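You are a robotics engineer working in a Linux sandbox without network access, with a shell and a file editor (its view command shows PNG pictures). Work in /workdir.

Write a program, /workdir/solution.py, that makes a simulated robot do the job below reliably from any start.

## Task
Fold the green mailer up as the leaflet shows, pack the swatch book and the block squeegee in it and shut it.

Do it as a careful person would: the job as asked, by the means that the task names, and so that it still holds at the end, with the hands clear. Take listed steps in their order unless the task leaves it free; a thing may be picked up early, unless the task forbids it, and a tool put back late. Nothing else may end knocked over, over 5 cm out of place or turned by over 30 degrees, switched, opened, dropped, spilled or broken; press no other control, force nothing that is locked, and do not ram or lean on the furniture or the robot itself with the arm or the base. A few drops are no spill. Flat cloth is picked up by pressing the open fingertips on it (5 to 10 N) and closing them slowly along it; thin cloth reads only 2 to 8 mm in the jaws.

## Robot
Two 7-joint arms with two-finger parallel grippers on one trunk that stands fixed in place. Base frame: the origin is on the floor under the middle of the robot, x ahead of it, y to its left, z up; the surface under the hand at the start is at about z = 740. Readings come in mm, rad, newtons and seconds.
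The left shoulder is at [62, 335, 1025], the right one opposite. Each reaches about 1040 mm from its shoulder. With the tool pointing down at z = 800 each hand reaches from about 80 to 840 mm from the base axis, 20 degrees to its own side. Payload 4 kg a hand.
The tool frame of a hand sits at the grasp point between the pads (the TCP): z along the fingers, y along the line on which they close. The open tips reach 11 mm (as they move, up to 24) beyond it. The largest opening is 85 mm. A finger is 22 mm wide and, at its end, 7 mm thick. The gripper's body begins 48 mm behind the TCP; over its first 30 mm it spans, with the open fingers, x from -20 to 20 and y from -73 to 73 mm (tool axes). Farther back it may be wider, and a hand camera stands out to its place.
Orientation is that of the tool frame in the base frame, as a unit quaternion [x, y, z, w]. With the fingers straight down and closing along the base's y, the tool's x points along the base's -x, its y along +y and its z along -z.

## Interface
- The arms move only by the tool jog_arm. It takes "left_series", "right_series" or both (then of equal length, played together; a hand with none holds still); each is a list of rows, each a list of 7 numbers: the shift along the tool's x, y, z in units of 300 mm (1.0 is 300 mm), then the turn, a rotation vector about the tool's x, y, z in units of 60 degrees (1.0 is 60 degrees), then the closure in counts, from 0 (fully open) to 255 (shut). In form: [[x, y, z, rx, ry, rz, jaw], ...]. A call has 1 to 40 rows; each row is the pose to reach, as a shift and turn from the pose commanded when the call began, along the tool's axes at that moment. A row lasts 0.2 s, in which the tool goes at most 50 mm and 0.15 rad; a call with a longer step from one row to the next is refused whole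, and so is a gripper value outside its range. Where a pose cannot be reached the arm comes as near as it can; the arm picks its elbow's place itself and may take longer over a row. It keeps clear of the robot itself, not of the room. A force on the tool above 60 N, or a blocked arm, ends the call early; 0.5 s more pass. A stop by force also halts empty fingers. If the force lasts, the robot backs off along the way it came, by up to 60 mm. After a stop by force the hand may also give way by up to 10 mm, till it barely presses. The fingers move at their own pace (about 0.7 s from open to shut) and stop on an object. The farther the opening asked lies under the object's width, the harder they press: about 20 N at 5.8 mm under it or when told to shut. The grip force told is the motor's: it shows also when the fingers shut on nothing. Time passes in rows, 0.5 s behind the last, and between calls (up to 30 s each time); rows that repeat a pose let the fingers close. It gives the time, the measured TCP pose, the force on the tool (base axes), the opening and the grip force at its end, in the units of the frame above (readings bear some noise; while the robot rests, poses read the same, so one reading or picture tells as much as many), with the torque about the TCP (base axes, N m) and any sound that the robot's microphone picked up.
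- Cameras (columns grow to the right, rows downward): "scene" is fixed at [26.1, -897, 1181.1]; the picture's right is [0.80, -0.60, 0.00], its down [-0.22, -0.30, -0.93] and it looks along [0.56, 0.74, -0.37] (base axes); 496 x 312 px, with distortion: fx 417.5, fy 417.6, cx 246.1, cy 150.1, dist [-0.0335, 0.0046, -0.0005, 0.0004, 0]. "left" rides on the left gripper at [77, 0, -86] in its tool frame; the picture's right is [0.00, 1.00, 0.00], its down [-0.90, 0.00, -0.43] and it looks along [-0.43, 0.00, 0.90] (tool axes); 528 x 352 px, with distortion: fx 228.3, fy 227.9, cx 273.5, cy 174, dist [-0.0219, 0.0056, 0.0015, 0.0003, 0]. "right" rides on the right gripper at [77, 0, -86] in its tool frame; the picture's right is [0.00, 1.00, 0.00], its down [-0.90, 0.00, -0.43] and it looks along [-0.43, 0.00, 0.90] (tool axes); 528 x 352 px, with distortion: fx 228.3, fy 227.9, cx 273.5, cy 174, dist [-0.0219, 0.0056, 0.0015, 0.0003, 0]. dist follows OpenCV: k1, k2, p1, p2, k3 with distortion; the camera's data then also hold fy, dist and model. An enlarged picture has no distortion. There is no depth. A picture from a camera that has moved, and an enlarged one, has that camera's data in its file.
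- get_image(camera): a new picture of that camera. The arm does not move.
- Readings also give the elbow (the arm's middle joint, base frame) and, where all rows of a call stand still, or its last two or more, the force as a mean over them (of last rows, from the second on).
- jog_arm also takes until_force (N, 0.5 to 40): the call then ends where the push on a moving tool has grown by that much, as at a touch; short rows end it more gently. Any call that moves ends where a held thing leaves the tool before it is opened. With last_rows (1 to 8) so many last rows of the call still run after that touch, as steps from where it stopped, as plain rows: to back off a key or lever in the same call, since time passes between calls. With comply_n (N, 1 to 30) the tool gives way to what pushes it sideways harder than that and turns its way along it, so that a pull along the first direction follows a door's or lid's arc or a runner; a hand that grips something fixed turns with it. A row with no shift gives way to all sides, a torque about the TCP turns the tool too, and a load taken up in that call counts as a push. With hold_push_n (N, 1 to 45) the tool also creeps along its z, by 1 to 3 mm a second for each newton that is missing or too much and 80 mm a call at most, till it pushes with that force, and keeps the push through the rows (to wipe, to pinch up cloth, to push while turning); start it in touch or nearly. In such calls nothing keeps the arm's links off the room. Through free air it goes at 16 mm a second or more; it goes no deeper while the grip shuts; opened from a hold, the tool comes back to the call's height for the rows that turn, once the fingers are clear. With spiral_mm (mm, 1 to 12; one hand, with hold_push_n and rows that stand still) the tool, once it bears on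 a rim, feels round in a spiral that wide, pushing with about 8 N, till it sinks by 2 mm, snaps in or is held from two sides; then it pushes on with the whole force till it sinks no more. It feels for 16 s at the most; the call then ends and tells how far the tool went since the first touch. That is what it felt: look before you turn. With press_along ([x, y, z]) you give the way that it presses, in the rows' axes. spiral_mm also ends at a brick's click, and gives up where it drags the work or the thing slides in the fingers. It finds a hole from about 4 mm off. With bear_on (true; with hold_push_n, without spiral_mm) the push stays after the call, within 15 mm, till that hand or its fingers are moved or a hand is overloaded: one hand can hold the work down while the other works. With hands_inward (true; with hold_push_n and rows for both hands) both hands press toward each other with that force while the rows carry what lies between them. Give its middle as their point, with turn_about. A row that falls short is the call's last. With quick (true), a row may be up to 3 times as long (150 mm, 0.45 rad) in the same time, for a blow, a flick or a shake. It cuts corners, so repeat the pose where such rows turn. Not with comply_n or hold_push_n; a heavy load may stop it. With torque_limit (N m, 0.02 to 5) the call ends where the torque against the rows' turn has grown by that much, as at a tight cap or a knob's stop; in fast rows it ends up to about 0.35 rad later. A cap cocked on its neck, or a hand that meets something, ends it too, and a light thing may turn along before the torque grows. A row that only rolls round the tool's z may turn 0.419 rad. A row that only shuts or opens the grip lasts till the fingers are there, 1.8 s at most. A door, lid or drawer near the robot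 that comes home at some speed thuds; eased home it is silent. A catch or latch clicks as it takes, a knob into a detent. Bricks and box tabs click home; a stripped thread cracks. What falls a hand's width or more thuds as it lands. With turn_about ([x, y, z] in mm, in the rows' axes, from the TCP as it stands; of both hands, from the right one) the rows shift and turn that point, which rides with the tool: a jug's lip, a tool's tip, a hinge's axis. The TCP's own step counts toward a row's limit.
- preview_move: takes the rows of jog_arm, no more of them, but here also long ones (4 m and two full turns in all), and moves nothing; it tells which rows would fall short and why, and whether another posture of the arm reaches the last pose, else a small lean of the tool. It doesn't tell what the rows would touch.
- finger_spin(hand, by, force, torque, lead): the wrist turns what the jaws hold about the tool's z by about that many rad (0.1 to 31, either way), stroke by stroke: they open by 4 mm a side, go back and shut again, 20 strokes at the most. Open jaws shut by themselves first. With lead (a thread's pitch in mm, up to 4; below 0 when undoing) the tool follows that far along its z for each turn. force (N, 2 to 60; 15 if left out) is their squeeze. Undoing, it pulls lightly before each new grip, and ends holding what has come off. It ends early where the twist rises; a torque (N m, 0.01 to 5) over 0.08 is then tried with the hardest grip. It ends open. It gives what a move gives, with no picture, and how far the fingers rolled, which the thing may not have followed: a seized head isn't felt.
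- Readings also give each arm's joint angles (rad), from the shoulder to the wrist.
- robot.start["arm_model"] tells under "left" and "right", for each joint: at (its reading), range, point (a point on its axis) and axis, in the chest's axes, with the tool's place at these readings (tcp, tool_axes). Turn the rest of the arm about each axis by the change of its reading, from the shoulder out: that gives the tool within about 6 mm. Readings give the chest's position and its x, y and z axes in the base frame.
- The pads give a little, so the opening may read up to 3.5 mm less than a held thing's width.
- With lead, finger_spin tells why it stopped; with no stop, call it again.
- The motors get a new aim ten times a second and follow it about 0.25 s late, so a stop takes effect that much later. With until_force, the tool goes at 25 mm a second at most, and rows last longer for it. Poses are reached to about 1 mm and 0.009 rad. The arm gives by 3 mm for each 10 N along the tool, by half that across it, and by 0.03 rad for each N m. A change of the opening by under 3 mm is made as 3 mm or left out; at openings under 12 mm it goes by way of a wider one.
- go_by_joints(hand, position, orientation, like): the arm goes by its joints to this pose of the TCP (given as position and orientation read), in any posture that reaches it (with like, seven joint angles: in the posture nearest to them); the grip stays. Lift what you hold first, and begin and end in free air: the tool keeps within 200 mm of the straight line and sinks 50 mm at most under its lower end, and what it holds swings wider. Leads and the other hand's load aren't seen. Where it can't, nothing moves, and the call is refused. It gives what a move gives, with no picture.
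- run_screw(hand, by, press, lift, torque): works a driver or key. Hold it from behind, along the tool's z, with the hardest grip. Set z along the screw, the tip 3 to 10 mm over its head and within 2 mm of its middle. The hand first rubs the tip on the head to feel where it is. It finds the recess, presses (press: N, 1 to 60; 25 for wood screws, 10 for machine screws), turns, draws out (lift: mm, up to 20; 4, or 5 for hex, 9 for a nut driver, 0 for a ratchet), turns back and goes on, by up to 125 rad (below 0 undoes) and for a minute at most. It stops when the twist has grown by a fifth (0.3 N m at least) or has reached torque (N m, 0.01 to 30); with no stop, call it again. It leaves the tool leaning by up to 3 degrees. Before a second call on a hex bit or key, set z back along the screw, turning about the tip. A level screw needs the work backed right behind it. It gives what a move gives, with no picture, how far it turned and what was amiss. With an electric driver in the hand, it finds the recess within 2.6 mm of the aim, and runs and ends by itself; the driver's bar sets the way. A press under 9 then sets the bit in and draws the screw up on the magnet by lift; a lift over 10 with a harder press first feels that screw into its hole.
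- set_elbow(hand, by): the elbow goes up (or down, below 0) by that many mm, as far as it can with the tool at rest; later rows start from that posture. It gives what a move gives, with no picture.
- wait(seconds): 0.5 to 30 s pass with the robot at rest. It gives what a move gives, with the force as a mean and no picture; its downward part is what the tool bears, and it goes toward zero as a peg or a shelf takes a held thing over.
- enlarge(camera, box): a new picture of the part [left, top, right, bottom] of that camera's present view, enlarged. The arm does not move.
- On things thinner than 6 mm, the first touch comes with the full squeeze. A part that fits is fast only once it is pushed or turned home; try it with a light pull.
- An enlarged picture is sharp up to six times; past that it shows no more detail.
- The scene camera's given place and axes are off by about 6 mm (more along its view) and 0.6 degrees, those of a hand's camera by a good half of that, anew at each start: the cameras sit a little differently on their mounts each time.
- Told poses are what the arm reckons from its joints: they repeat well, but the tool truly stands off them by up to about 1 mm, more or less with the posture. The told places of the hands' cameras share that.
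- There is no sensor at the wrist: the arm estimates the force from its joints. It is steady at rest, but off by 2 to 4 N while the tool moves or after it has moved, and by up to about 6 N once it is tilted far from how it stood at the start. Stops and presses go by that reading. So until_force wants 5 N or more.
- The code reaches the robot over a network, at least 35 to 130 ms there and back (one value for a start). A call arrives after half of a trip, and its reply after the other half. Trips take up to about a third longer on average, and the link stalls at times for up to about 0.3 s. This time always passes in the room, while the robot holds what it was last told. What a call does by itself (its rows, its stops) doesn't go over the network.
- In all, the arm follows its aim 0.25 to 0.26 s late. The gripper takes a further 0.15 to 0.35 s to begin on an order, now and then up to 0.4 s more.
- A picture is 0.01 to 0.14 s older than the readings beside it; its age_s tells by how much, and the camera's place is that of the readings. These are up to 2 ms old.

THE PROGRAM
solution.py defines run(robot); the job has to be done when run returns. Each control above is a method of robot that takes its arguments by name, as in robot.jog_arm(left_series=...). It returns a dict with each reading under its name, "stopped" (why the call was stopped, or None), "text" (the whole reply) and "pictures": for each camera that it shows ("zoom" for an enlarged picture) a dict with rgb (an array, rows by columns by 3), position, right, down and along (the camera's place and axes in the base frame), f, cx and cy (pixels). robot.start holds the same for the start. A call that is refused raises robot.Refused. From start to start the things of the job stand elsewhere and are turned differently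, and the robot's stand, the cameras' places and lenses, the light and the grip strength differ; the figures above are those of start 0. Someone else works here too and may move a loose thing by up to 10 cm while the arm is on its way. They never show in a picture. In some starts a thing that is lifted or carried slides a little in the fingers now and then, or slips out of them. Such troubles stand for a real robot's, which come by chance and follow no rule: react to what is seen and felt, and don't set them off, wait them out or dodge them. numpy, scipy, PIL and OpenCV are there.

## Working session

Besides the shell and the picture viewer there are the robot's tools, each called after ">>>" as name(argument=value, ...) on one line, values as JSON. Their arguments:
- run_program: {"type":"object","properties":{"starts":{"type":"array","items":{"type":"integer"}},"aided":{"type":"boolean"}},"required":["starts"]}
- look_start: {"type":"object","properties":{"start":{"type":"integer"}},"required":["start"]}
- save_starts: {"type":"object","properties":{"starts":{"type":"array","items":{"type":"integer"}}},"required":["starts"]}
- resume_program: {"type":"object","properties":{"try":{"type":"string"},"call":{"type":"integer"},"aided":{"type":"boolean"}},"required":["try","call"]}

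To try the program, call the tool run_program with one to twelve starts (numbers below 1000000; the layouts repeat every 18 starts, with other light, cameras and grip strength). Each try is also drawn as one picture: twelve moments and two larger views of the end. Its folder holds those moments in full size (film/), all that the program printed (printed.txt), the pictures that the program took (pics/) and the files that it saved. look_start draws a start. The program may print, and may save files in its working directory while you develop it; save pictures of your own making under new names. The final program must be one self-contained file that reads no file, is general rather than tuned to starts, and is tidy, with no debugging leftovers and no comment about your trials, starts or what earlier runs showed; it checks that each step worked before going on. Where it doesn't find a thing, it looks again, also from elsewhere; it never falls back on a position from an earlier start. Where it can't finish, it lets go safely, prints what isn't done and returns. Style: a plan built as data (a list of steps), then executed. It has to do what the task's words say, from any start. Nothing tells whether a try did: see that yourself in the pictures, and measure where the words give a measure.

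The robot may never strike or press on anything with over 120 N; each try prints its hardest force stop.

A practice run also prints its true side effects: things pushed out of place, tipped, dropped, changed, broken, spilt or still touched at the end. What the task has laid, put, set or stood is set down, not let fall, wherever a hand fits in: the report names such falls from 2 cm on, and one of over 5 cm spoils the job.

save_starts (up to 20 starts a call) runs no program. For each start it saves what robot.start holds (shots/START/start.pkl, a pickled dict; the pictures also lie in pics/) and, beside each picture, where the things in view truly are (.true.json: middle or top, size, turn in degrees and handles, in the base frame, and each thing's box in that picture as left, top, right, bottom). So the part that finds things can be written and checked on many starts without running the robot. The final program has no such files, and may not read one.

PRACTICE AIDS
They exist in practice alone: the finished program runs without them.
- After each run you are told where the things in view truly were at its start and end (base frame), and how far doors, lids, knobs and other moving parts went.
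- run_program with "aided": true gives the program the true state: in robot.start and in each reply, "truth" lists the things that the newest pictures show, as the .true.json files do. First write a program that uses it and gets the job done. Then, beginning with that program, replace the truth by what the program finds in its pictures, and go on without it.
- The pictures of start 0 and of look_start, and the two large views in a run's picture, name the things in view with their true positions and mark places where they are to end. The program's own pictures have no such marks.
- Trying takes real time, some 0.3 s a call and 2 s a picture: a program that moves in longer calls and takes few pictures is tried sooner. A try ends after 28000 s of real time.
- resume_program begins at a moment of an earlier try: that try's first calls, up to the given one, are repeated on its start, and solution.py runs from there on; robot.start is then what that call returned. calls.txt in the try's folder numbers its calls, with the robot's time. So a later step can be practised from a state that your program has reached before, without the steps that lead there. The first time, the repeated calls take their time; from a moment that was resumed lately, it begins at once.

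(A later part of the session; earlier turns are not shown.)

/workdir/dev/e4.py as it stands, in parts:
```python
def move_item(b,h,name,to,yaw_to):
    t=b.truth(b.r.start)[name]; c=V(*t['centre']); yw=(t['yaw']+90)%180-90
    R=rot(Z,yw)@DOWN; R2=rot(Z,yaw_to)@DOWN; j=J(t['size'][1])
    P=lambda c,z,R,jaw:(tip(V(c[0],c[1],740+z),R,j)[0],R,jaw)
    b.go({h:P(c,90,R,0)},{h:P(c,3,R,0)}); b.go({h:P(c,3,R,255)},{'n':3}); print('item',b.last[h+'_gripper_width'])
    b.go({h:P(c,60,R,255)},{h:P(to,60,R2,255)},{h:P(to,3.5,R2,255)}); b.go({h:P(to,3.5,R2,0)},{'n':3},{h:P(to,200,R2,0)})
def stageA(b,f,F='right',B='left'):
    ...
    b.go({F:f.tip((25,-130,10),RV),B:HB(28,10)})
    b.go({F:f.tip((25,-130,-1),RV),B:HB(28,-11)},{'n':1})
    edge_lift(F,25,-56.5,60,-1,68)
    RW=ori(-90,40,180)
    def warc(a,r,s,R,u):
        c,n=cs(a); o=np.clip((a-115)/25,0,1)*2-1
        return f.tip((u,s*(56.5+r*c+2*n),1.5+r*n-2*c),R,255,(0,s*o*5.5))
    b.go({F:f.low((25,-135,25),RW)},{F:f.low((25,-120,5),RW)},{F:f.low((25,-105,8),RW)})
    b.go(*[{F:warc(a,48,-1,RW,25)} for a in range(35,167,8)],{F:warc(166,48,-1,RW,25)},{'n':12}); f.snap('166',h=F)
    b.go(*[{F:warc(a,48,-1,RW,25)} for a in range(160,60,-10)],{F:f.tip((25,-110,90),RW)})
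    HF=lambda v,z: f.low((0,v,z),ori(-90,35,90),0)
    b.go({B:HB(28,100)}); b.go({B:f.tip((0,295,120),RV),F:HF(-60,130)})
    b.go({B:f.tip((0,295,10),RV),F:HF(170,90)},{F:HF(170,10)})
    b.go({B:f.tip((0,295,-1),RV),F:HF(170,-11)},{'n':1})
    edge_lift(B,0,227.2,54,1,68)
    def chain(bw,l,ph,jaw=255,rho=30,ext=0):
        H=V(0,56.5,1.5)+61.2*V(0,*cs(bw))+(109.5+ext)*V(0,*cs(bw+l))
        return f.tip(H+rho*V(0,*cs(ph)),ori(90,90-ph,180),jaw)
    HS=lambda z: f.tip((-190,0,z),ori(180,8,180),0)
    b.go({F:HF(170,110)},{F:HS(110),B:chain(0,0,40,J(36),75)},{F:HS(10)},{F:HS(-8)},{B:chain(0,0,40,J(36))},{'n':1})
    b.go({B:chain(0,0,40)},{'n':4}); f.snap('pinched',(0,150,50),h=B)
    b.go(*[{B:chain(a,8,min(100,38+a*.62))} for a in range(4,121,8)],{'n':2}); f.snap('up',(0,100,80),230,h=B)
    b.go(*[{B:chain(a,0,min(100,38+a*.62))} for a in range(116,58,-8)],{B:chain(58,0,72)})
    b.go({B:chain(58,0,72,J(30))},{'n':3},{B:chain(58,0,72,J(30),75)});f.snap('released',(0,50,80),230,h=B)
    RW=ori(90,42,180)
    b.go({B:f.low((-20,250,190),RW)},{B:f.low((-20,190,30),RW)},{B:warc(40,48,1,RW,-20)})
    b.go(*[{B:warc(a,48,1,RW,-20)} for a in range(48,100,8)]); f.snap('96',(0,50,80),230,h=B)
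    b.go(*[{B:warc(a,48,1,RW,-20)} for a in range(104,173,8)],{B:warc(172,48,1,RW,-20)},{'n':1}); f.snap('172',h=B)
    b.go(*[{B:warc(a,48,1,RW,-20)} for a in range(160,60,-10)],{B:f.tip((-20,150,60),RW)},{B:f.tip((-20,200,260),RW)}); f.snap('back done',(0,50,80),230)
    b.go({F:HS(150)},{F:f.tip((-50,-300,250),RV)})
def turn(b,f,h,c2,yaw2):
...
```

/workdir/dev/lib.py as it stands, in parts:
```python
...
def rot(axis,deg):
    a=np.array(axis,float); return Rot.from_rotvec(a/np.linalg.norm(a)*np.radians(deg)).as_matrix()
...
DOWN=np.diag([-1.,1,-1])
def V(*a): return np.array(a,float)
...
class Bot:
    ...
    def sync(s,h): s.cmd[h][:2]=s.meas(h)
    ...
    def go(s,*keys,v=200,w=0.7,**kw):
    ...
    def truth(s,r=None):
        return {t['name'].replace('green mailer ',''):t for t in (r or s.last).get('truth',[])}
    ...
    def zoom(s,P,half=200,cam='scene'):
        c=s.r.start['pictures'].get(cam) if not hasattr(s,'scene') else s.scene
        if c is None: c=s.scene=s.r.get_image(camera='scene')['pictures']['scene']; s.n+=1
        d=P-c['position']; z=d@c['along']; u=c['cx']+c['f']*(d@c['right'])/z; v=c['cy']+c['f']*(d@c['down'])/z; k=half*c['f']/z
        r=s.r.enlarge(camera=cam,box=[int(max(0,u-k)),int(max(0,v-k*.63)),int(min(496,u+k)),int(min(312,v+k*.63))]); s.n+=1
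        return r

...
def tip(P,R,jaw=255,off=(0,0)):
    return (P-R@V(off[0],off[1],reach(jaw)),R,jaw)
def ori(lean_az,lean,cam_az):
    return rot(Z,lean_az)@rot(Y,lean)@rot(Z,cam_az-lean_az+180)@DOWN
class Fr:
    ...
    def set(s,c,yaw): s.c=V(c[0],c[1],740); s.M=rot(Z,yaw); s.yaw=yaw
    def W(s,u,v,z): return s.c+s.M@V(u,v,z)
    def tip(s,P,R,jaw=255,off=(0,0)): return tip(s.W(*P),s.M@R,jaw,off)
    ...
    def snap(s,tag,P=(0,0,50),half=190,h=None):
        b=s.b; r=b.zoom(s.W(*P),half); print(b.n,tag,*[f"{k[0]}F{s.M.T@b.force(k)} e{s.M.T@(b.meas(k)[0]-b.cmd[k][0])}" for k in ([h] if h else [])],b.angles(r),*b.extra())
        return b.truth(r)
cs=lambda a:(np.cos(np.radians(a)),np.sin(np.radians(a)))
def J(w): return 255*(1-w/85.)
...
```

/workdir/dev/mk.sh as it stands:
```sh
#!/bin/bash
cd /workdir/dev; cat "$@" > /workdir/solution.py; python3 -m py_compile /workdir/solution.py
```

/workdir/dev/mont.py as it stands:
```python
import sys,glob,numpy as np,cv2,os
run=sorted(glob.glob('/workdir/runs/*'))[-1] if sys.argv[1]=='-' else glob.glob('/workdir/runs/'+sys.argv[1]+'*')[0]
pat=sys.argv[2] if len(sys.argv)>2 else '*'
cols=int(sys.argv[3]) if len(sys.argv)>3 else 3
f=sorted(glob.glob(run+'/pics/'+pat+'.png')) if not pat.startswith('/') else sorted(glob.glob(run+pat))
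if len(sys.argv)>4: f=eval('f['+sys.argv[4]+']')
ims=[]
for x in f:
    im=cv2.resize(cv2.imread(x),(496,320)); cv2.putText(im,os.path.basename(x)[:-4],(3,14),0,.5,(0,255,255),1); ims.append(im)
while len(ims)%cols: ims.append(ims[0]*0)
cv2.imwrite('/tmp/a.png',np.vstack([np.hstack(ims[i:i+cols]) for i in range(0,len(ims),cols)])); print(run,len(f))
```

```bash
cd /workdir/dev; python3 - <<'E'
s=open('e4.py').read()
s=s.replace("""    t=b.truth(b.r.start)[name]; c=V(*t['centre']); yw=(t['yaw']+90)%180-90
""","""    t=b.truth(b.r.start)[name]; c=V(*t['centre'])
    b.go({h:(V(c[0],c[1],860),DOWN,0)}); t=b.truth(b.r.get_image(camera=h))[name]; b.n+=1; print(c,t['centre']); c=V(*t['centre']); yw=(t['yaw']+90)%180-90
""")
s=s.replace("""    b.go(*[{F:warc(a,48,-1,RW,25)} for a in range(35,167,8)],{F:warc(166,48,-1,RW,25)},{'n':12}); f.snap('166',h=F)
""","""    def press(h,s,R,u):
        p=warc(150,48,s,R,u)
        for d in (8,15):
            b.go({h:(p[0]-Z*d,p[1],p[2])},{'n':8},v=30); f.snap(f'press{d}',h=h)
    b.go(*[{F:warc(a,48,-1,RW,25)} for a in range(38,151,8)]); press(F,-1,RW,25)
""")
s=s.replace("""    b.go(*[{B:warc(a,48,1,RW,-20)} for a in range(48,100,8)]); f.snap('96',(0,50,80),230,h=B)
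    b.go(*[{B:warc(a,48,1,RW,-20)} for a in range(104,173,8)],{B:warc(172,48,1,RW,-20)},{'n':1}); f.snap('172',h=B)
""","""    b.go(*[{B:warc(a,48,1,RW,-20)} for a in range(46,151,8)]); press(B,1,RW,-20)
""").replace("range(160,60,-10)","range(150,60,-10)")
i=s.index("    b.go({F:HS(150)}")
s=s[:i]+'''    b.go({B:(V(480,400,1000),DOWN,255)})
def hold(f,s,z): return f.tip((s*190,0,z),ori(90-90*s,8,90-90*s),0)
def turn(b,f,h,s,c2,yaw2):
    P=lambda z:hold(f,s,z)
    c,y=f.c.copy(),f.yaw; ks=[{h:P(-4)}]
    for t in np.linspace(0,1,19)[1:]:
        f.set(c[:2]+(V(*c2)-c[:2])*t,y+(yaw2-y)*t); ks.append({h:P(-4)})
    b.go(*ks,{'n':1}); f.snap('turned',h=h)
    b.go({h:P(150)}); f.snap('free')
def refit(b,f):
    T=b.truth(b.zoom(f.W(0,0,50))); t=T['green mailer']; f.set(t['centre'],f.yaw+(t['yaw']-f.yaw+90)%180-90); return T
def ear(b,f,h,s,t,a):
    eh=V(0,t*cs(a)[0],cs(a)[1]); en=V(0,-t*cs(a)[1],cs(a)[0]); O=V(s*89.9,t*56.5,1.5)
    R=rot(X,-t*(90-a))@ori(90-90*s,70,90+90*s)
    def P(o,n,W=48): return f.tip(O+s*X*o+en*(n-W/2)+eh*32,R,J(W))
    b.go({h:P(75,-48)},{h:P(32,-48)})
    b.go(*[{h:P(*k)} for k in ((32,-10),(31,8),(24,18),(14,25),(3,27),(-10,26),(-22,24))],v=100); f.snap('swept',(s*90,0,40),130,h=h)
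    b.go({h:P(-22,4.5,9)},{'n':5}); f.snap('pinched',(s*90,0,40),130,h=h); print(b.last[h+'_gripper_width'])
    b.go({h:P(-22,24)},{'n':2},{h:P(75,24)}); f.snap('ear done',(s*90,0,40),130)
def ears(b,f,s,T):
    h,o=('right','left') if s>0 else ('left','right')
    b.go({h:f.tip((s*230,-40,170),ori(90-90*s,0,-90),J(48)),o:f.tip((-s*230,-40,170),ori(90-90*s,0,-90),0)})
    b.go({h:f.tip((s*200,-60,120),ori(90-90*s,50,90+90*s),J(48)),o:hold(f,-s,100)}); b.go({o:hold(f,-s,10)},{o:hold(f,-s,-8)})
    ear(b,f,h,s,-1,T['front wall']['now']); ear(b,f,h,s,1,T['back wall']['now'])
    b.go({h:f.tip((s*230,0,150),ori(90-90*s,50,90+90*s),J(48))})
'''
open('e4.py','w').write(s)
E
cat > r.py <<'E'
def run(robot):
    b=Bot(robot); f=Fr(b,(489,-51),4.2)
    move_item(b,'right','block squeegee',(560,-500),0)
    stageA(b,f)
    turn(b,f,'right',-1,(480,-20),-90)
    b.go({'right':(V(400,-250,1000),DOWN,0)})
    T=refit(b,f); ears(b,f,1,T)
E
./mk.sh lib.py e4.py r.py
```

```text
(no output)
```

>>> run_program(starts=[17], aided=true)

```text
start 17: the program crashed; ended at 111 s after 59 calls; force stops 0; side effects: mailer left inner is still touched; picture: runs/016_start17/film.png
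truly, at the start (base frame, mm): green mailer middle [489.0, -51.0, 741.0], turned 4.0 degrees; swatch book middle [388.0, 311.0, 749.0], turned -108.0 degrees; green mailer inside top [488.0, -47.0, 743.0], turned 4.0 degrees; block squeegee middle [587.0, -277.0, 748.0], turned -56.0 degrees; green mailer front wall middle [495.0, -137.0, 741.0], turned to 0.0 degrees (shut 90.0, open 0.0); green mailer right front ear middle [609.0, -128.0, 741.0], turned to -0.0 degrees (shut 90.0, open 0.0); green mailer left front ear middle [380.0, -144.0, 741.0], turned to -0.0 degrees (shut 90.0, open 0.0); green mailer tuck flap middle [470.0, 203.0, 741.0], turned to -0.0 degrees (shut 90.0, open 0.0); green mailer lid middle [476.0, 121.0, 741.0], turned to -0.0 degrees (shut 90.0, open 0.0); green mailer left lid wing middle [372.0, 115.0, 741.0], turned to 0.0 degrees (shut 90.0, open 0.0); green mailer right outer wall middle [612.0, -42.0, 741.0], turned to -0.0 degrees (shut 90.0, open 0.0); green mailer left outer wall middle [365.0, -60.0, 741.0], turned to -0.0 degrees (shut 90.0, open 0.0); green mailer back wall middle [482.0, 36.0, 741.0], turned to -0.0 degrees (shut 90.0, open 0.0); green mailer left back ear middle [368.0, 27.0, 741.0], turned to 0.0 degrees (shut 90.0, open 0.0); green mailer right lid wing middle [580.0, 130.0, 741.0], turned to 0.0 degrees (shut 90.0, open 0.0); green mailer right wall top middle [646.0, -39.0, 741.0], turned to 0.0 degrees (shut 90.0, open 0.0)
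truly, at the end (base frame, mm): green mailer middle [513.0, -4.0, 742.0], turned -53.0 degrees; swatch book middle [388.0, 311.0, 749.0], turned -108.0 degrees; green mailer inside top [516.0, -1.0, 743.0], turned -53.0 degrees; block squeegee middle [560.0, -500.0, 748.0], turned 0.0 degrees; green mailer left inner wall middle [398.0, 149.0, 741.0], turned to 0.5 degrees (shut 90.0, open 0.0); green mailer left wall top middle [418.0, 123.0, 741.0], turned to -0.5 degrees (shut 90.0, open 0.0); green mailer left outer wall middle [439.0, 95.0, 741.0], turned to -0.0 degrees (shut 90.0, open 0.0); green mailer right inner wall middle [628.0, -157.0, 742.0], turned to 0.1 degrees (shut 90.0, open 0.0); green mailer right wall top middle [608.0, -130.0, 742.0], turned to 0.1 degrees (shut 90.0, open 0.0); green mailer right outer wall middle [587.0, -103.0, 742.0], turned to 0.4 degrees (shut 90.0, open 0.0); green mailer right front ear middle [538.0, -99.0, 775.0], turned to 88.1 degrees (shut 90.0, open 0.0); green mailer left back ear middle [501.0, 130.0, 768.0], turned to -14.6 degrees (shut 90.0, open 0.0); green mailer left front ear middle [387.0, 41.0, 768.0], turned to -30.4 degrees (shut 90.0, open 0.0); green mailer right back ear middle [638.0, -53.0, 768.0], turned to -14.6 degrees (shut 90.0, open 0.0); green mailer left lid wing middle [520.0, 132.0, 854.0], turned to 0.6 degrees (shut 90.0, open 0.0); green mailer right lid wing middle [645.0, -35.0, 854.0], turned to 0.1 degrees (shut 90.0, open 0.0)
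truly, parts that move: green mailer front wall turns from 90 (shut) to 0 (open) degrees: 0 at the start, 0 to 157.3 on the way, 82.5 at the end; green mailer right front ear turns from 90 (shut) to 0 (open) degrees: -0 at the start, -65.6 to 165 on the way, 88.1 at the end; green mailer left front ear turns from 90 (shut) to 0 (open) degrees: -0 at the start, -65.6 to -0 on the way, -30.4 at the end; green mailer tuck flap turns from 90 (shut) to 0 (open) degrees: -0 at the start, -22.1 to 62.9 on the way, 3 at the end; green mailer lid turns from 90 (shut) to 0 (open) degrees: -0 at the start, -0 to 5.3 on the way, 0 at the end; green mailer left lid wing turns from 90 (shut) to 0 (open) degrees: 0 at the start, -0.1 to 0.6 on the way, 0.6 at the end; green mailer right outer wall turns from 90 (shut) to 0 (open) degrees: -0 at the start, -0 to 0.4 on the way, 0.4 at the end; green mailer left outer wall turns from 90 (shut) to 0 (open) degrees: -0 at the start, -3.2 to -0 on the way, -0 at the end
[ 587. -277.  748.] [587.0, -277.0, 748.0]
item 50.0
16 press8 rF[-4.5 -8.7 11.2] e[ 0.7 -1.7  6.8] fw=148 lfe=-30 rfe=-30  box [489.0, -51.0, 741.0] 4.0 tilt 0
18 press15 rF[-3.2 -1.7  9.3] e[0.5 2.  6.8] fw=157 lfe=-66 rfe=-66  box [489.0, -51.0, 741.0] 4.0 tilt 0
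29 pinched lF[2.4 0.7 2.4] e[-0.5 -1.6  0.3] fw=88 lfe=-31 l=1 tf=38  box [489.0, -50.0, 742.0] 4.0 tilt 0
31 up lF[-1.4  1.5 -1.6] e[-0.7  0.2  0.5] bw=118 fw=88 lfe=-31 liw=2 low=-3 lwt=1 l=5 rfe=-31 tf=-22  box [489.0, -51.0, 745.0] 4.0 tilt 0
34 released lF[0.2 1.2 0.8] e[-0.  -0.1  0.2] bw=54 fw=88 lfe=-31 low=-1 l=1 tf=4  box [489.0, -51.0, 742.0] 4.0 tilt 0
38 press8 lF[-1.2  8.  16.3] e[0.8 0.  8.3] bw=147 fw=88 lbe=-22 lfe=-31 l=2 rbe=-22 tf=3  box [489.0, -53.0, 741.0] 4.0 tilt 0
40 press15 lF[-1.9  5.8 22.8] e[ 0.9 -2.  11.5] bw=151 fw=88 lbe=-36 lfe=-31 rbe=-36  box [489.0, -53.0, 741.0] 4.0 tilt 0
42 back done bw=84 fw=87 lbe=-15 lfe=-31 rfe=-31 tf=3  box [489.0, -53.0, 742.0] 4.0 tilt 0
45 turned rF[ 1.5 -5.2  9. ] e[-1.4 -1.4  7.5] bw=74 fw=86 lbe=-15 lfe=-30 liw=1 low=-2 rbe=-15 tf=3  box [511.0, -2.0, 742.0] -52.0 tilt 0
47 free bw=75 fw=86 lbe=-15 lfe=-30 rbe=-15 tf=3  box [513.0, -4.0, 742.0] -53.0 tilt 0
55 swept rF[ 2.  -2.7  0.2] e[ 0.5 -0.1  0.5] bw=75 fw=84 lbe=-15 lfe=-30 rbe=-15 rfe=134  box [513.0, -4.0, 742.0] -53.0 tilt 0
57 pinched rF[-1.7 -3.1 -2.1] e[-0.2 -0.1 -0.3] bw=75 fw=82 lbe=-15 lfe=-30 rbe=-15 rfe=165  box [513.0, -4.0, 742.0] -53.0 tilt 0
9.2
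59 ear done lbe=-15 lfe=-30 rbe=-15 rfe=88  box [513.0, -4.0, 742.0] -53.0 tilt 0
Traceback (most recent call last):
  File "solution.py", line 198, in run
    T=refit(b,f); ears(b,f,1,T)
                  ~~~~^^^^^^^^^
  File "solution.py", line 190, in ears
    ear(b,f,h,s,-1,T['front wall']['now']); ear(b,f,h,s,1,T['back wall']['now'])
                                                          ~^^^^^^^^^^^^^
KeyError: 'back wall'
```

```bash
cd /workdir; python3 dev/mont.py - '*zoom' 3 '-9:'; cat runs/016_start17/calls.txt | sed -n 40,50p | cut -c1-150
```

```text
/workdir/runs/016_start17 9
40 78.2 s enlarge
41 82.2 s jog_arm
42 82.2 s enlarge
43 84.2 s jog_arm
44 88.7 s jog_arm
45 88.8 s enlarge
46 90.9 s jog_arm
47 90.9 s enlarge
48 94.7 s jog_arm
49 94.8 s enlarge
50 97.7 s jog_arm
```

View /tmp/a.png

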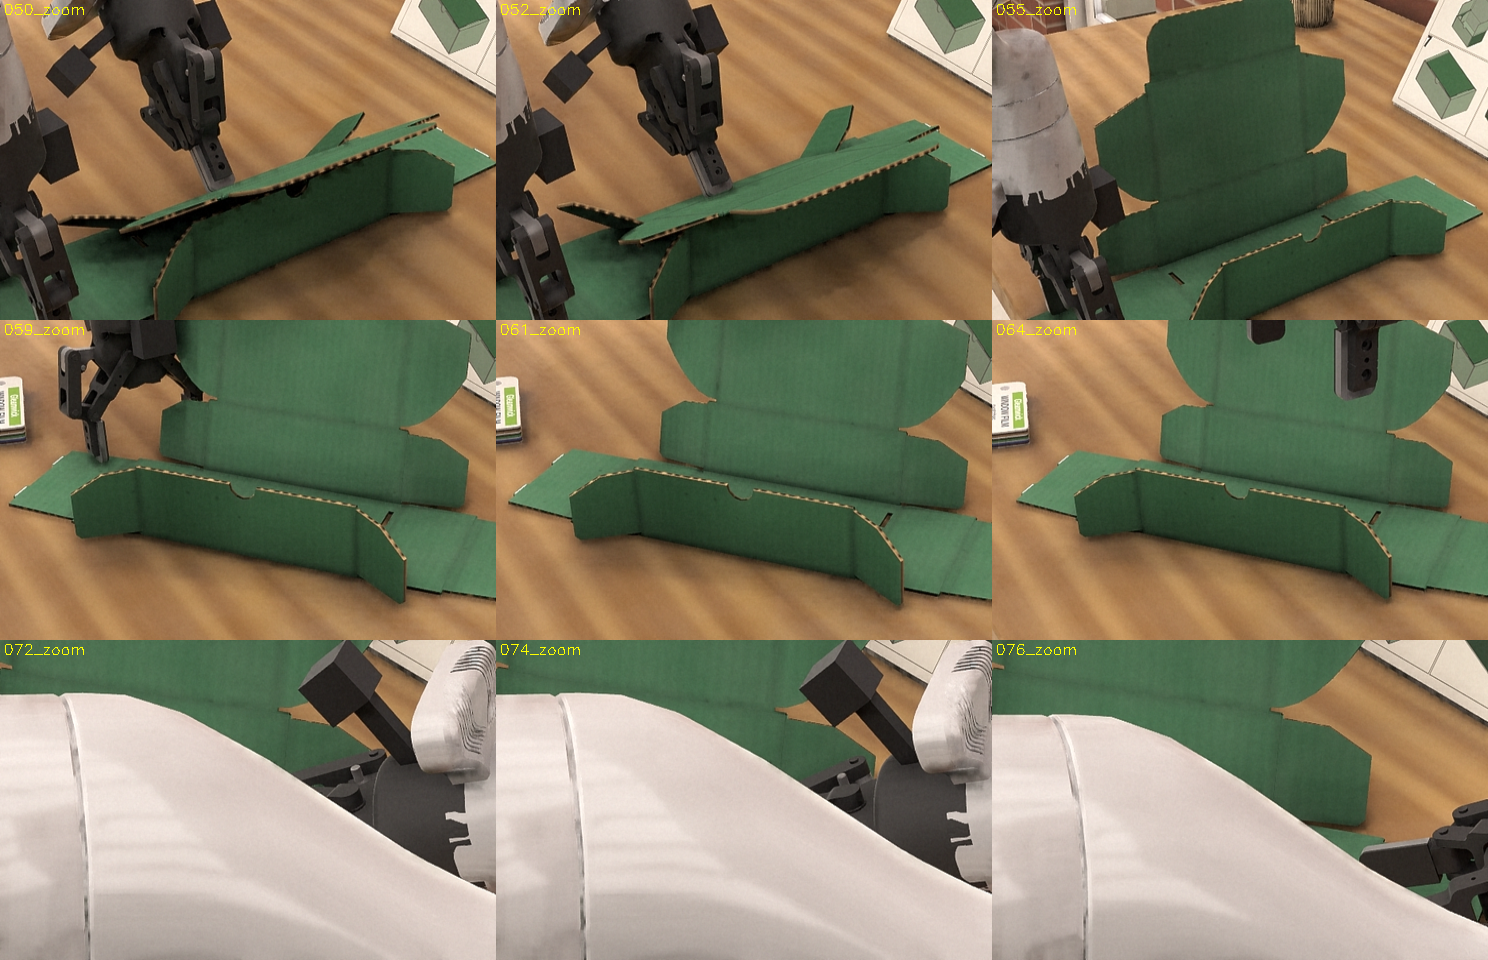

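```bash
cd /workdir/dev
cat >> lib.py <<'E'
def resync(b,*hs):
    for i in range(2): b.last=b.r.jog_arm(**{h+'_series':[[0,0,-.05,0,0,0,float(b.cmd[h][2])]]*2 for h in hs}); b.n+=1
    for h in hs: b.sync(h)
E
cat > e5.py <<'E'
def pinch_turn(b,f,h,a,c2,yaw2,u=40):
    def P(hh,jaw): return f.tip((u,-56.5-hh*cs(a)[0],1.5+hh*cs(a)[1]),ori(-90,90-a,180),jaw)
    b.go({h:f.tip((-150,-60,140),ori(0,0,180),J(30))},{h:P(110,J(30))},{h:P(30,J(30))}); b.go({h:P(30,255)},{'n':3})
    c,y=f.c.copy(),f.yaw; ks=[]
    for t in np.linspace(0,1,19)[1:]:
        f.set(c[:2]+(V(*c2)-c[:2])*t,y+(yaw2-y)*t); ks.append({h:P(30,255)})
    b.go(*ks,{'n':1}); b.go({h:P(30,J(30))},{'n':3},{h:P(130,J(30))}); f.snap('turned')
def side(b,f,h,s):
    az=90-90*s
    def T(r,z,lean,jaw=255): return f.tip((s*r,0,z),ori(az,lean,-90),jaw)
    def arc(a,r): c,n=cs(a); return T(158+r*c+5.5,r*n-(a==0),0)
    C=(s*110,0,40)
    b.go({h:T(235,120,0)},{h:T(235,10,0)},{h:T(235,-1,0)}); L=60.5
    b.go({h:arc(0,L-8)},{'n':1},v=40); f.snap('pushed',C,130,h=h)
    b.go(*[{h:arc(a,L-8+a*.04)} for a in range(4,69,4)]); f.snap('lifted',C,130,h=h)
    b.go({h:arc(68,L+15)},{h:arc(40,L+30)})
    def chain(ow,ph,jaw=255,rho=28):
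        H=V(93.3,1.5)+61*V(*cs(ow))+6.9*V(*cs((ow+ph)/2))+rho*V(*cs(ph)); return T(*H,90-ph,jaw)
    b.go({h:chain(0,40,J(36),75)}); f.snap('before',C,130,h=h); b.go({h:chain(0,40,J(36))},{'n':1})
    b.go({h:chain(0,40)},{'n':4}); f.snap('pinched',C,130,h=h)
    b.go(*[{h:chain(a,40+a*.7)} for a in range(6,91,7)],{'n':2}); f.snap('raised',C,130,h=h)
    b.go(*[{h:chain(a,40+a*.7)} for a in range(83,44,-7)]); b.go({h:chain(48,74,J(30))},{'n':3},{h:chain(48,74,J(30),80)}); f.snap('released',C,130,h=h)
    def Bt(r,z,lean,W): return T(r-W/2*cs(lean)[0],z+W/2*cs(lean)[1],lean,J(W))
    b.go({h:Bt(230,110,55,42)},{h:Bt(190,36,55,42)})
    for ks in ([(160,40,55,42),(136,50,55,42)],[(115,52,55,42),(104,50,55,42)],[(96,45,55,42)],[(96,44,40,42),(96,43,25,42)],[(95.5,40,10,42),(95.5,36,0,42)],[(95.5,30,0,36),(95.5,25,0,30)],[(95.5,22,0,25),(95.5,20,0,20)],[(95.5,20,0,15),(95,20,0,10)]):
        b.go(*[k for x in ks for k in ({h:Bt(*x)},{'n':1})],v=100); f.snap(str(ks[-1]),C,130,h=h)
    b.go({h:T(90,20,0)},{'n':3}); f.snap('squeezed',C,130,h=h); print(b.last[h+'_gripper_width'])
E
cat > r.py <<'E'
def run(robot):
    b=Bot(robot); f=Fr(b,(489,-53),4.2); resync(b,'right','left')
    b.go({'left':(V(480,400,1000),DOWN,255),'right':hold(f,-1,140)})
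    pinch_turn(b,f,'right',86,(480,-20),-90)
    b.go({'right':(V(400,-250,1000),DOWN,0)})
    T=refit(b,f); print(f.c,f.yaw); T={'front wall':{'now':85},'back wall':{'now':82}}; ears(b,f,1,T)
    side(b,f,'right',1)
E
./mk.sh lib.py e4.py e5.py r.py
```

```text
(no output)
```

>>> resume_program(try="016_start17", call=42, aided=true)

```text
start 17: the program ran to its end; ended at 165 s after 64 calls; force stops 0; side effects: none; picture: runs/017_start17/film.png
truly, at the start (base frame, mm): green mailer middle [489.0, -51.0, 741.0], turned 4.0 degrees; swatch book middle [388.0, 311.0, 749.0], turned -108.0 degrees; green mailer inside top [488.0, -47.0, 743.0], turned 4.0 degrees; block squeegee middle [587.0, -277.0, 748.0], turned -56.0 degrees; green mailer front wall middle [495.0, -137.0, 741.0], turned to 0.0 degrees (shut 90.0, open 0.0); green mailer right front ear middle [609.0, -128.0, 741.0], turned to -0.0 degrees (shut 90.0, open 0.0); green mailer left front ear middle [380.0, -144.0, 741.0], turned to -0.0 degrees (shut 90.0, open 0.0); green mailer tuck flap middle [470.0, 203.0, 741.0], turned to -0.0 degrees (shut 90.0, open 0.0); green mailer lid middle [476.0, 121.0, 741.0], turned to -0.0 degrees (shut 90.0, open 0.0); green mailer left lid wing middle [372.0, 115.0, 741.0], turned to 0.0 degrees (shut 90.0, open 0.0); green mailer right outer wall middle [612.0, -42.0, 741.0], turned to -0.0 degrees (shut 90.0, open 0.0); green mailer left outer wall middle [365.0, -60.0, 741.0], turned to -0.0 degrees (shut 90.0, open 0.0); green mailer back wall middle [482.0, 36.0, 741.0], turned to -0.0 degrees (shut 90.0, open 0.0); green mailer left back ear middle [368.0, 27.0, 741.0], turned to 0.0 degrees (shut 90.0, open 0.0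); green mailer right lid wing middle [580.0, 130.0, 741.0], turned to 0.0 degrees (shut 90.0, open 0.0); green mailer right wall top middle [646.0, -39.0, 741.0], turned to 0.0 degrees (shut 90.0, open 0.0)
truly, at the end (base frame, mm): green mailer middle [517.0, 15.0, 742.0], turned -83.0 degrees; swatch book middle [388.0, 311.0, 749.0], turned -108.0 degrees; green mailer inside top [521.0, 16.0, 743.0], turned -83.0 degrees; block squeegee middle [560.0, -500.0, 748.0], turned 0.0 degrees; green mailer right front ear middle [458.0, -105.0, 768.0], turned to -26.8 degrees (shut 90.0, open 0.0); green mailer right outer wall middle [532.0, -108.0, 742.0], turned to 0.3 degrees (shut 90.0, open 0.0); green mailer right wall top middle [537.0, -141.0, 742.0], turned to 0.1 degrees (shut 90.0, open 0.0); green mailer right inner wall middle [541.0, -174.0, 742.0], turned to 0.1 degrees (shut 90.0, open 0.0); green mailer left wall top middle [497.0, 172.0, 742.0], turned to -0.3 degrees (shut 90.0, open 0.0); green mailer left front ear middle [429.0, 117.0, 768.0], turned to -28.0 degrees (shut 90.0, open 0.0); green mailer left inner wall middle [493.0, 205.0, 742.0], turned to 0.3 degrees (shut 90.0, open 0.0); green mailer front wall middle [455.0, 7.0, 771.0], turned to 77.8 degrees (shut 90.0, open 0.0); green mailer right back ear middle [600.0, -90.0, 769.0], turned to -13.4 degrees (shut 90.0, open 0.0); green mailer left lid wing middle [587.0, 129.0, 855.0], turned to 0.2 degrees (shut 90.0, open 0.0); green mailer left outer wall middle [501.0, 138.0, 742.0], turned to 0.0 degrees (shut 90.0, open 0.0); green mailer left back ear middle [571.0, 137.0, 768.0], turned to -14.6 degrees (shut 90.0, open 0.0)
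truly, parts that move: green mailer front wall turns from 90 (shut) to 0 (open) degrees: 0 at the start, 0 to 157.3 on the way, 77.8 at the end; green mailer right front ear turns from 90 (shut) to 0 (open) degrees: -0 at the start, -65.6 to -0 on the way, -26.8 at the end; green mailer left front ear turns from 90 (shut) to 0 (open) degrees: -0 at the start, -65.6 to -0 on the way, -28 at the end; green mailer tuck flap turns from 90 (shut) to 0 (open) degrees: -0 at the start, -22.1 to 62.9 on the way, 3.3 at the end; green mailer lid turns from 90 (shut) to 0 (open) degrees: -0 at the start, -0 to 5.3 on the way, 0.2 at the end; green mailer left lid wing turns from 90 (shut) to 0 (open) degrees: 0 at the start, 0 to 0.2 on the way, 0.2 at the end; green mailer right outer wall turns from 90 (shut) to 0 (open) degrees: -0 at the start, -0 to 0.6 on the way, 0.3 at the end; green mailer left outer wall turns from 90 (shut) to 0 (open) degrees: -0 at the start, -3.2 to 0.2 on the way, 0 at the end
31 rbe=-15 rfe=-23  box [523.0, 23.0, 742.0] -82.0 tilt 0
19 pinched rF[ 2.7 -3.  -0.8] e[-0.7  0.2 -0.2] fw=84 lbe=-15 lfe=-31 rbe=-15 rfe=-23  box [523.0, 23.0, 742.0] -82.0 tilt 0
8.4
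21 ear done fw=84 lbe=-15 lfe=-31 rfe=-23  box [523.0, 23.0, 742.0] -82.0 tilt 0
24 swept rF[ 2.1 -2.7 -2.1] e[-0.4 -0.4 -0.9] lbe=-15 lfe=-31 rbe=-15 rfe=-23  box [523.0, 23.0, 742.0] -82.0 tilt 0
26 pinched rF[ 2.5 -5.3 -1.5] e[-0.2  0.4 -1.6] lbe=-15 lfe=-31 rbe=-15 rfe=-23  box [523.0, 23.0, 742.0] -82.0 tilt 0
8.9
28 ear done lbe=-15 lfe=-31 rbe=-15 rfe=-23  box [523.0, 23.0, 742.0] -82.0 tilt 0
32 pushed rF[ 2.8 -0.4  5.9] e[0.8 0.8 0.4] fw=84 lbe=-15 lfe=-31 rfe=-23  box [523.0, 23.0, 742.0] -82.0 tilt 0
34 lifted rF[ 1.1 -1.1 -0.2] e[-0.7 -0.6 -0.8] fw=84 lbe=-15 lfe=-31 rbe=-15 rfe=-23  box [523.0, 23.0, 742.0] -82.0 tilt 0
37 before rF[ 0.8 -2.6 -0.9] e[-0.1  0.2 -1. ] fw=84 lbe=-15 lfe=-31 rfe=-23  box [523.0, 23.0, 742.0] -82.0 tilt 0
40 pinched rF[ 2.3 -3.6 -0.5] e[-0.7 -0.7 -0.9] fw=84 lbe=-15 lfe=-31 rbe=-15 rfe=-23  box [523.0, 23.0, 742.0] -82.0 tilt 0
42 raised rF[ 0.8 -1.1 -0.1] e[-0.4  0.2 -1.1] fw=84 lbe=-15 lfe=-31 rfe=-23  box [523.0, 23.0, 742.0] -82.0 tilt 0
45 released rF[ 1.  -2.4 -0.7] e[ 0.   0.2 -1.1] fw=84 lbe=-15 lfe=-31 rfe=-23  box [523.0, 23.0, 742.0] -82.0 tilt 0
48 (136, 50, 55, 42) rF[ 2.7 -3.2 -0.2] e[-0.4  0.  -1. ] lbe=-15 lfe=-31 rbe=-15 rfe=-23  box [523.0, 23.0, 742.0] -82.0 tilt 0
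50 (104, 50, 55, 42) rF[ 2.1 -2.9 -1.3] e[-0.5 -0.1 -0.7] fw=84 lbe=-15 lfe=-31 rbe=-15 rfe=-23  box [523.0, 23.0, 742.0] -82.0 tilt 0
52 (96, 45, 55, 42) rF[ 2.1 -3.3  0.8] e[-0.2  0.2 -1.5] fw=84 lbe=-15 lfe=-31 rbe=-15 rfe=-23  box [523.0, 23.0, 742.0] -82.0 tilt 0
54 (96, 43, 25, 42) rF[-1.1 -3.1  2.1] e[-0.6  0.2 -0.2] fw=85 lbe=-15 lfe=-31 rbe=-15 rfe=-23  box [523.0, 24.0, 742.0] -82.0 tilt 0
56 (95.5, 36, 0, 42) rF[ 1.3 -2.2  3.8] e[0.1 0.2 0.8] fw=78 lbe=-15 lfe=-30 rbe=-13 rfe=-29  box [523.0, 13.0, 742.0] -80.0 tilt 0
58 (95.5, 25, 0, 30) rF[ 1.6 -0.6 -0.3] e[-0.3 -0.1 -0.8] fw=78 lbe=-15 lfe=-29 rbe=-13 rfe=-27  box [518.0, 16.0, 742.0] -83.0 tilt 0
60 (95.5, 20, 0, 20) rF[ 0.1 -1.3  0.9] e[-0.4 -0.1 -0.8] fw=78 lbe=-15 lfe=-28 rbe=-13 rfe=-27  box [517.0, 15.0, 742.0] -83.0 tilt 0
62 (95, 20, 0, 10) rF[ 1.5 -0.3  0.2] e[-0.7  0.3 -0.8] fw=78 lbe=-15 lfe=-28 rbe=-13 rfe=-27  box [517.0, 15.0, 742.0] -83.0 tilt 0
64 squeezed rF[ 1.5 -0.3  0.1] e[-0.7  0.3 -0.5] fw=78 lbe=-15 lfe=-28 rbe=-13 rfe=-27  box [517.0, 15.0, 742.0] -83.0 tilt 0
0.0
```

```bash
cd /workdir; head -12 runs/017_start17/printed.txt | cut -c1-250; head -62 runs/017_start17/calls.txt | tail -22| cut -c1-100; python3 dev/mont.py - '*zoom' 3 '0:6'; ls runs/017_start17/pics | head -20
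```

```text
9 turned bw=81 fw=86 lfe=-31 rbe=-15 rfe=-31 tf=3  box [480.0, -17.0, 741.0] -90.0 tilt 0
[480. -17. 740.] -90.0
  SHORT ['left hand out of reach, approached as far as the arm can: row 13 (row 13: joint 6, 7 at its end (1 is at the shoulder); short by 9.0 mm and 0.157 rad)']
  SHORT ['left hand out of reach, approached as far as the arm can: row 1 (row 1: joint 6, 7 at its end (1 is at the shoulder); short by 29.0 mm and 0.052 rad)']
17 swept rF[ 3.5 -3.1 -0.8] e[-0.8 -0.2 -0.3] fw=84 lbe=-15 lfe=-31 rbe=-15 rfe=-23  box [523.0, 23.0, 742.0] -82.0 tilt 0
19 pinched rF[ 2.7 -3.  -0.8] e[-0.7  0.2 -0.2] fw=84 lbe=-15 lfe=-31 rbe=-15 rfe=-23  box [523.0, 23.0, 742.0] -82.0 tilt 0
8.4
21 ear done fw=84 lbe=-15 lfe=-31 rfe=-23  box [523.0, 23.0, 742.0] -82.0 tilt 0
24 swept rF[ 2.1 -2.7 -2.1] e[-0.4 -0.4 -0.9] lbe=-15 lfe=-31 rbe=-15 rfe=-23  box [523.0, 23.0, 742.0] -82.0 tilt 0
26 pinched rF[ 2.5 -5.3 -1.5] e[-0.2  0.4 -1.6] lbe=-15 lfe=-31 rbe=-15 rfe=-23  box [523.0, 23.0, 742.0] -82.0 tilt 0
8.9
28 ear done lbe=-15 lfe=-31 rbe=-15 rfe=-23  box [523.0, 23.0, 742.0] -82.0 tilt 0
41 82.2 s jog_arm
42 82.2 s enlarge
43 83.2 s jog_arm
44 84.2 s jog_arm
45 85.9 s jog_arm
46 88.3 s jog_arm
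47 90.3 s jog_arm
48 94.6 s jog_arm
49 97.0 s jog_arm
50 97.0 s get_image
51 97.1 s enlarge
52 100.0 s jog_arm
53 100.1 s enlarge
54 101.9 s jog_arm
55 105.5 s jog_arm
56 106.3 s jog_arm
57 108.0 s jog_arm
58 110.2 s jog_arm
59 110.2 s enlarge
60 112.0 s jog_arm
61 112.0 s enlarge
62 113.8 s jog_arm
/workdir/runs/017_start17 6
056_zoom.json
056_zoom.png
066_scene.json
066_scene.png
067_zoom.json
067_zoom.png
069_zoom.json
069_zoom.png
076_zoom.json
076_zoom.png
079_zoom.json
079_zoom.png
081_zoom.json
081_zoom.png
085_zoom.json
085_zoom.png
087_zoom.json
087_zoom.png
089_zoom.json
089_zoom.png
```

View /tmp/a.png

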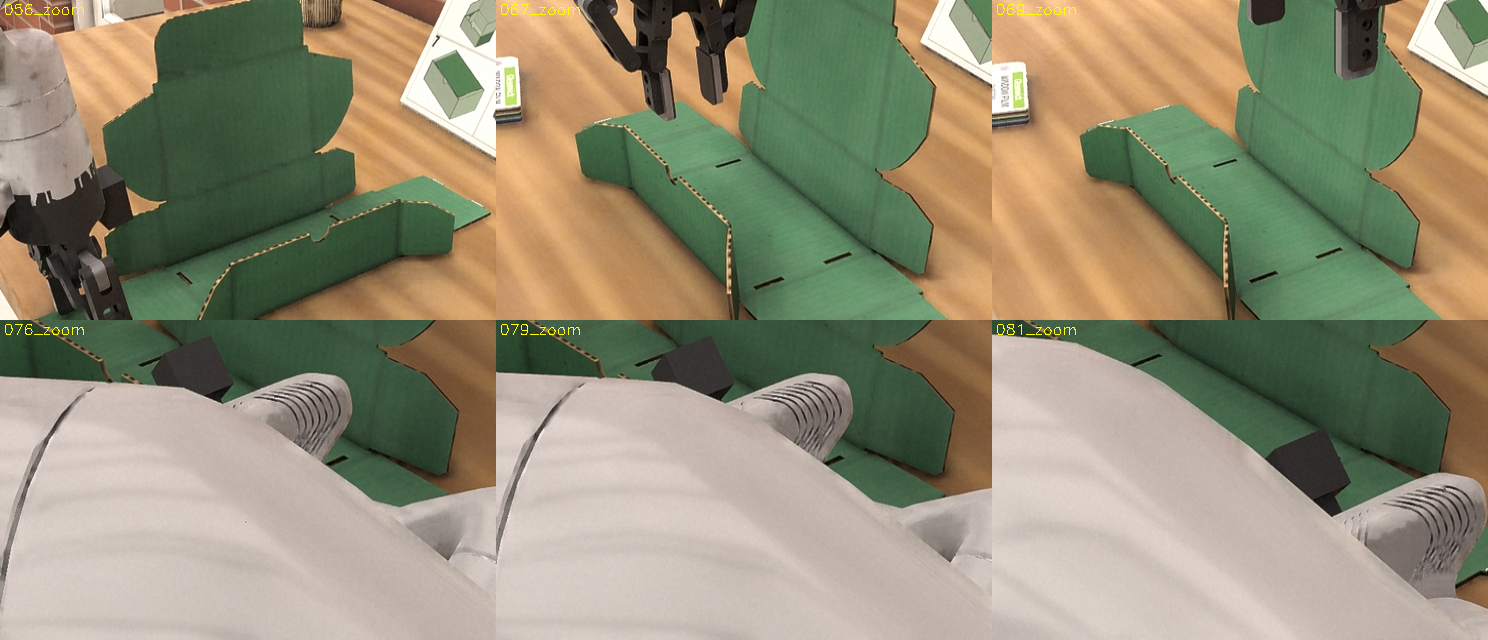

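```bash
cd /workdir/dev; python3 - <<'E'
s=open('e4.py').read()
s=s.replace("def hold(f,s,z): return f.tip((s*190,0,z),ori(90-90*s,8,90-90*s),0)","def hold(f,s,z): return f.tip((s*190,0,z),ori(90-90*s,8,90+90*s),0)")
open('e4.py','w').write(s)
E
cat > r.py <<'E'
def run(robot):
    b=Bot(robot); f=Fr(b,(480,-17),-90); resync(b,'right','left')
    b.go({'right':(V(400,-250,1000),DOWN,0)})
    T={'front wall':{'now':85},'back wall':{'now':81}}; ears(b,f,1,T)
    side(b,f,'right',1)
E
./mk.sh lib.py e4.py e5.py r.py
```

```text
(no output)
```

>>> resume_program(try="017_start17", call=51, aided=true)

```text
start 17: the program ran to its end; ended at 168 s after 57 calls; force stops 0; side effects: mailer right side is still touched; mailer right inner is still touched; mailer left inner is still touched; picture: runs/018_start17/film.png
truly, at the start (base frame, mm): green mailer middle [489.0, -51.0, 741.0], turned 4.0 degrees; swatch book middle [388.0, 311.0, 749.0], turned -108.0 degrees; green mailer inside top [488.0, -47.0, 743.0], turned 4.0 degrees; block squeegee middle [587.0, -277.0, 748.0], turned -56.0 degrees; green mailer front wall middle [495.0, -137.0, 741.0], turned to 0.0 degrees (shut 90.0, open 0.0); green mailer right front ear middle [609.0, -128.0, 741.0], turned to -0.0 degrees (shut 90.0, open 0.0); green mailer left front ear middle [380.0, -144.0, 741.0], turned to -0.0 degrees (shut 90.0, open 0.0); green mailer tuck flap middle [470.0, 203.0, 741.0], turned to -0.0 degrees (shut 90.0, open 0.0); green mailer lid middle [476.0, 121.0, 741.0], turned to -0.0 degrees (shut 90.0, open 0.0); green mailer left lid wing middle [372.0, 115.0, 741.0], turned to 0.0 degrees (shut 90.0, open 0.0); green mailer right outer wall middle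 [612.0, -42.0, 741.0], turned to -0.0 degrees (shut 90.0, open 0.0); green mailer left outer wall middle [365.0, -60.0, 741.0], turned to -0.0 degrees (shut 90.0, open 0.0); green mailer back wall middle [482.0, 36.0, 741.0], turned to -0.0 degrees (shut 90.0, open 0.0); green mailer left back ear middle [368.0, 27.0, 741.0], turned to 0.0 degrees (shut 90.0, open 0.0); green mailer right lid wing middle [580.0, 130.0, 741.0], turned to 0.0 degrees (shut 90.0, open 0.0); green mailer right wall top middle [646.0, -39.0, 741.0], turned to 0.0 degrees (shut 90.0, open 0.0)
truly, at the end (base frame, mm): green mailer middle [481.0, -18.0, 742.0], turned -90.0 degrees; swatch book middle [388.0, 311.0, 749.0], turned -108.0 degrees; green mailer inside top [485.0, -18.0, 744.0], turned -90.0 degrees; block squeegee middle [560.0, -500.0, 748.0], turned 0.0 degrees; green mailer left inner wall middle [482.0, 174.0, 741.0], turned to 0.9 degrees (shut 90.0, open 0.0); green mailer right inner wall middle [481.0, -98.0, 779.0], turned to 118.7 degrees (shut 90.0, open 0.0); green mailer right wall top middle [481.0, -109.0, 805.0], turned to 44.4 degrees (shut 90.0, open 0.0); green mailer right outer wall middle [481.0, -111.0, 772.0], turned to 89.9 degrees (shut 90.0, open 0.0); green mailer left wall top middle [482.0, 140.0, 741.0], turned to 0.4 degrees (shut 90.0, open 0.0); green mailer right front ear middle [444.0, -108.0, 774.0], turned to 89.5 degrees (shut 90.0, open 0.0); green mailer right back ear middle [519.0, -108.0, 776.0], turned to 89.5 degrees (shut 90.0, open 0.0); green mailer left outer wall middle [482.0, 106.0, 742.0], turned to -1.7 degrees (shut 90.0, open 0.0); green mailer left back ear middle [551.0, 96.0, 770.0], turned to -14.5 degrees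 (shut 90.0, open 0.0); green mailer front wall middle [420.0, -17.0, 772.0], turned to 80.6 degrees (shut 90.0, open 0.0); green mailer right lid wing middle [563.0, -123.0, 855.0], turned to 0.1 degrees (shut 90.0, open 0.0); green mailer back wall middle [545.0, -18.0, 772.0], turned to 77.0 degrees (shut 90.0, open 0.0)
truly, parts that move: green mailer front wall turns from 90 (shut) to 0 (open) degrees: 0 at the start, 0 to 87.4 on the way, 80.6 at the end; green mailer right front ear turns from 90 (shut) to 0 (open) degrees: -0 at the start, -30.6 to 136.5 on the way, 89.5 at the end; green mailer left front ear turns from 90 (shut) to 0 (open) degrees: -0 at the start, -30.6 to -0 on the way, -30.4 at the end; green mailer tuck flap turns from 90 (shut) to 0 (open) degrees: -0 at the start, -0 to 3.3 on the way, 3.3 at the end; green mailer lid turns from 90 (shut) to 0 (open) degrees: -0 at the start, -0 to 0.3 on the way, -0 at the end; green mailer left lid wing turns from 90 (shut) to 0 (open) degrees: 0 at the start, 0 to 0.2 on the way, 0.2 at the end; green mailer right outer wall turns from 90 (shut) to 0 (open) degrees: -0 at the start, -0.3 to 92.3 on the way, 89.9 at the end; green mailer left outer wall turns from 90 (shut) to 0 (open) degrees: -0 at the start, -1.7 to 0.8 on the way, -1.7 at the end
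18.0, 742.0] -90.0 tilt 0
17 swept rF[ 2.4 -2.6 -0.3] e[-0.2  0.   0.9] bw=77 lbe=-15 lfe=-30 rbe=135  box [480.0, -18.0, 742.0] -90.0 tilt 0
19 pinched rF[ 3.4 -4.8 -0.9] e[0.1 0.6 1.1] bw=78 lbe=-14 lfe=-30 rbe=172  box [481.0, -18.0, 742.0] -90.0 tilt 0
6.5
21 ear done bw=74 lbe=-14 lfe=-30 rbe=91  box [481.0, -18.0, 742.0] -90.0 tilt 0
25 pushed rF[15.1 -0.   1.2] e[9.  1.1 0.8] lbe=-14 lfe=-30 rbe=91 rfe=89  box [481.0, -17.0, 742.0] -90.0 tilt 0
27 lifted rF[ 5.5 -2.8  8.9] e[1.9 1.2 4.5] lbe=-14 lfe=-30 rbe=91 rfe=89 riw=65 rwt=6  box [481.0, -17.0, 742.0] -90.0 tilt 0
30 before rF[ 0.7 -4.  -1.7] e[-0.2  1.2  0.8] lbe=-14 lfe=-30 rbe=91 rfe=89 riw=29  box [481.0, -17.0, 742.0] -90.0 tilt 0
33 pinched rF[ 0.6 -3.7  0.2] e[-0.8  0.8  0.3] fw=80 lbe=-14 lfe=-30 rbe=91 rfe=89 riw=34 row=3  box [481.0, -17.0, 742.0] -90.0 tilt 0
35 raised rF[ 3.1  0.2 -0.4] e[0.3 0.9 1.2] lbe=-14 lfe=-30 low=1 rbe=91 rfe=90 riw=14 row=90 rwt=-2  box [481.0, -17.0, 743.0] -90.0 tilt 1
38 released rF[ 0.4 -1.7 -1.4] e[-0.5  0.6  0.7] lbe=-14 lfe=-30 rbe=91 rfe=89 riw=24 row=43  box [481.0, -17.0, 742.0] -90.0 tilt 0
41 (136, 50, 55, 42) rF[ 2.2 -2.8 -1.2] e[ 0.1 -0.   0.5] bw=74 fw=81 lbe=-14 lfe=-30 rbe=91 riw=29 row=73  box [481.0, -17.0, 742.0] -90.0 tilt 0
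43 (104, 50, 55, 42) rF[ 1.9 -1.7  0.5] e[-0.   0.4  0.8] bw=74 fw=81 lbe=-14 lfe=-30 rbe=91 riw=36 row=90  box [481.0, -17.0, 742.0] -90.0 tilt 0
45 (96, 45, 55, 42) rF[ 3.3 -3.7  0.7] e[0.1 0.3 1.5] bw=74 fw=81 lbe=-14 lfe=-30 rbe=98 riw=48 row=92  box [481.0, -17.0, 742.0] -90.0 tilt 0
47 (96, 43, 25, 42) rF[ 1.6 -2.9  1.5] e[-0.5  0.1  1.3] fw=81 lbe=-14 lfe=-30 rbe=96 rfe=101 riw=87 row=92 rwt=13  box [481.0, -17.0, 742.0] -90.0 tilt 0
49 (95.5, 36, 0, 42) rF[ 1.8 -0.7  0.9] e[-0.4  0.6  1.5] bw=74 fw=81 lbe=-14 rbe=91 rfe=90 riw=118 row=90 rwt=11  box [481.0, -17.0, 742.0] -90.0 tilt 0
51 (95.5, 25, 0, 30) rF[ 3.9 -3.1 12.8] e[-0.8  0.1  6.8] bw=75 fw=81 lbe=-14 rbe=90 rfe=90 riw=120 row=90 rwt=23  box [481.0, -17.0, 741.0] -90.0 tilt 0
53 (95.5, 20, 0, 20) rF[-1.3 -5.3 17.1] e[-4.1  0.3  9.7] bw=75 fw=81 lbe=-14 rbe=89 rfe=90 riw=119 row=90 rwt=31  box [481.0, -17.0, 741.0] -90.0 tilt 0
55 (95, 20, 0, 10) rF[-4.1 -4.1 13.3] e[-6.   0.3  8.4] bw=76 fw=81 lbe=-14 liw=1 low=-2 rbe=89 rfe=90 riw=118 row=90 rwt=38  box [481.0, -17.0, 742.0] -90.0 tilt 0
57 squeezed rF[-2.2 -1.4 11.4] e[-3.8  0.5  6.3] bw=77 fw=81 lbe=-14 liw=1 low=-2 rbe=90 rfe=90 riw=119 row=90 rwt=44  box [481.0, -18.0, 742.0] -90.0 tilt 0
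19.7
```

```bash
cd /workdir; python3 -c "
import cv2
im=cv2.imread('runs/018_start17/film.png'); print(im.shape); cv2.imwrite('/tmp/a.png',im[400:])"; tail -8 runs/018_start17/calls.txt | cut -c1-100
```

```text
(1000, 1280, 3)
101 162.9 s jog_arm
102 163.0 s enlarge
103 164.3 s jog_arm
104 164.4 s enlarge
105 166.2 s jog_arm
106 166.3 s enlarge
107 168.4 s jog_arm
108 168.4 s enlarge
```

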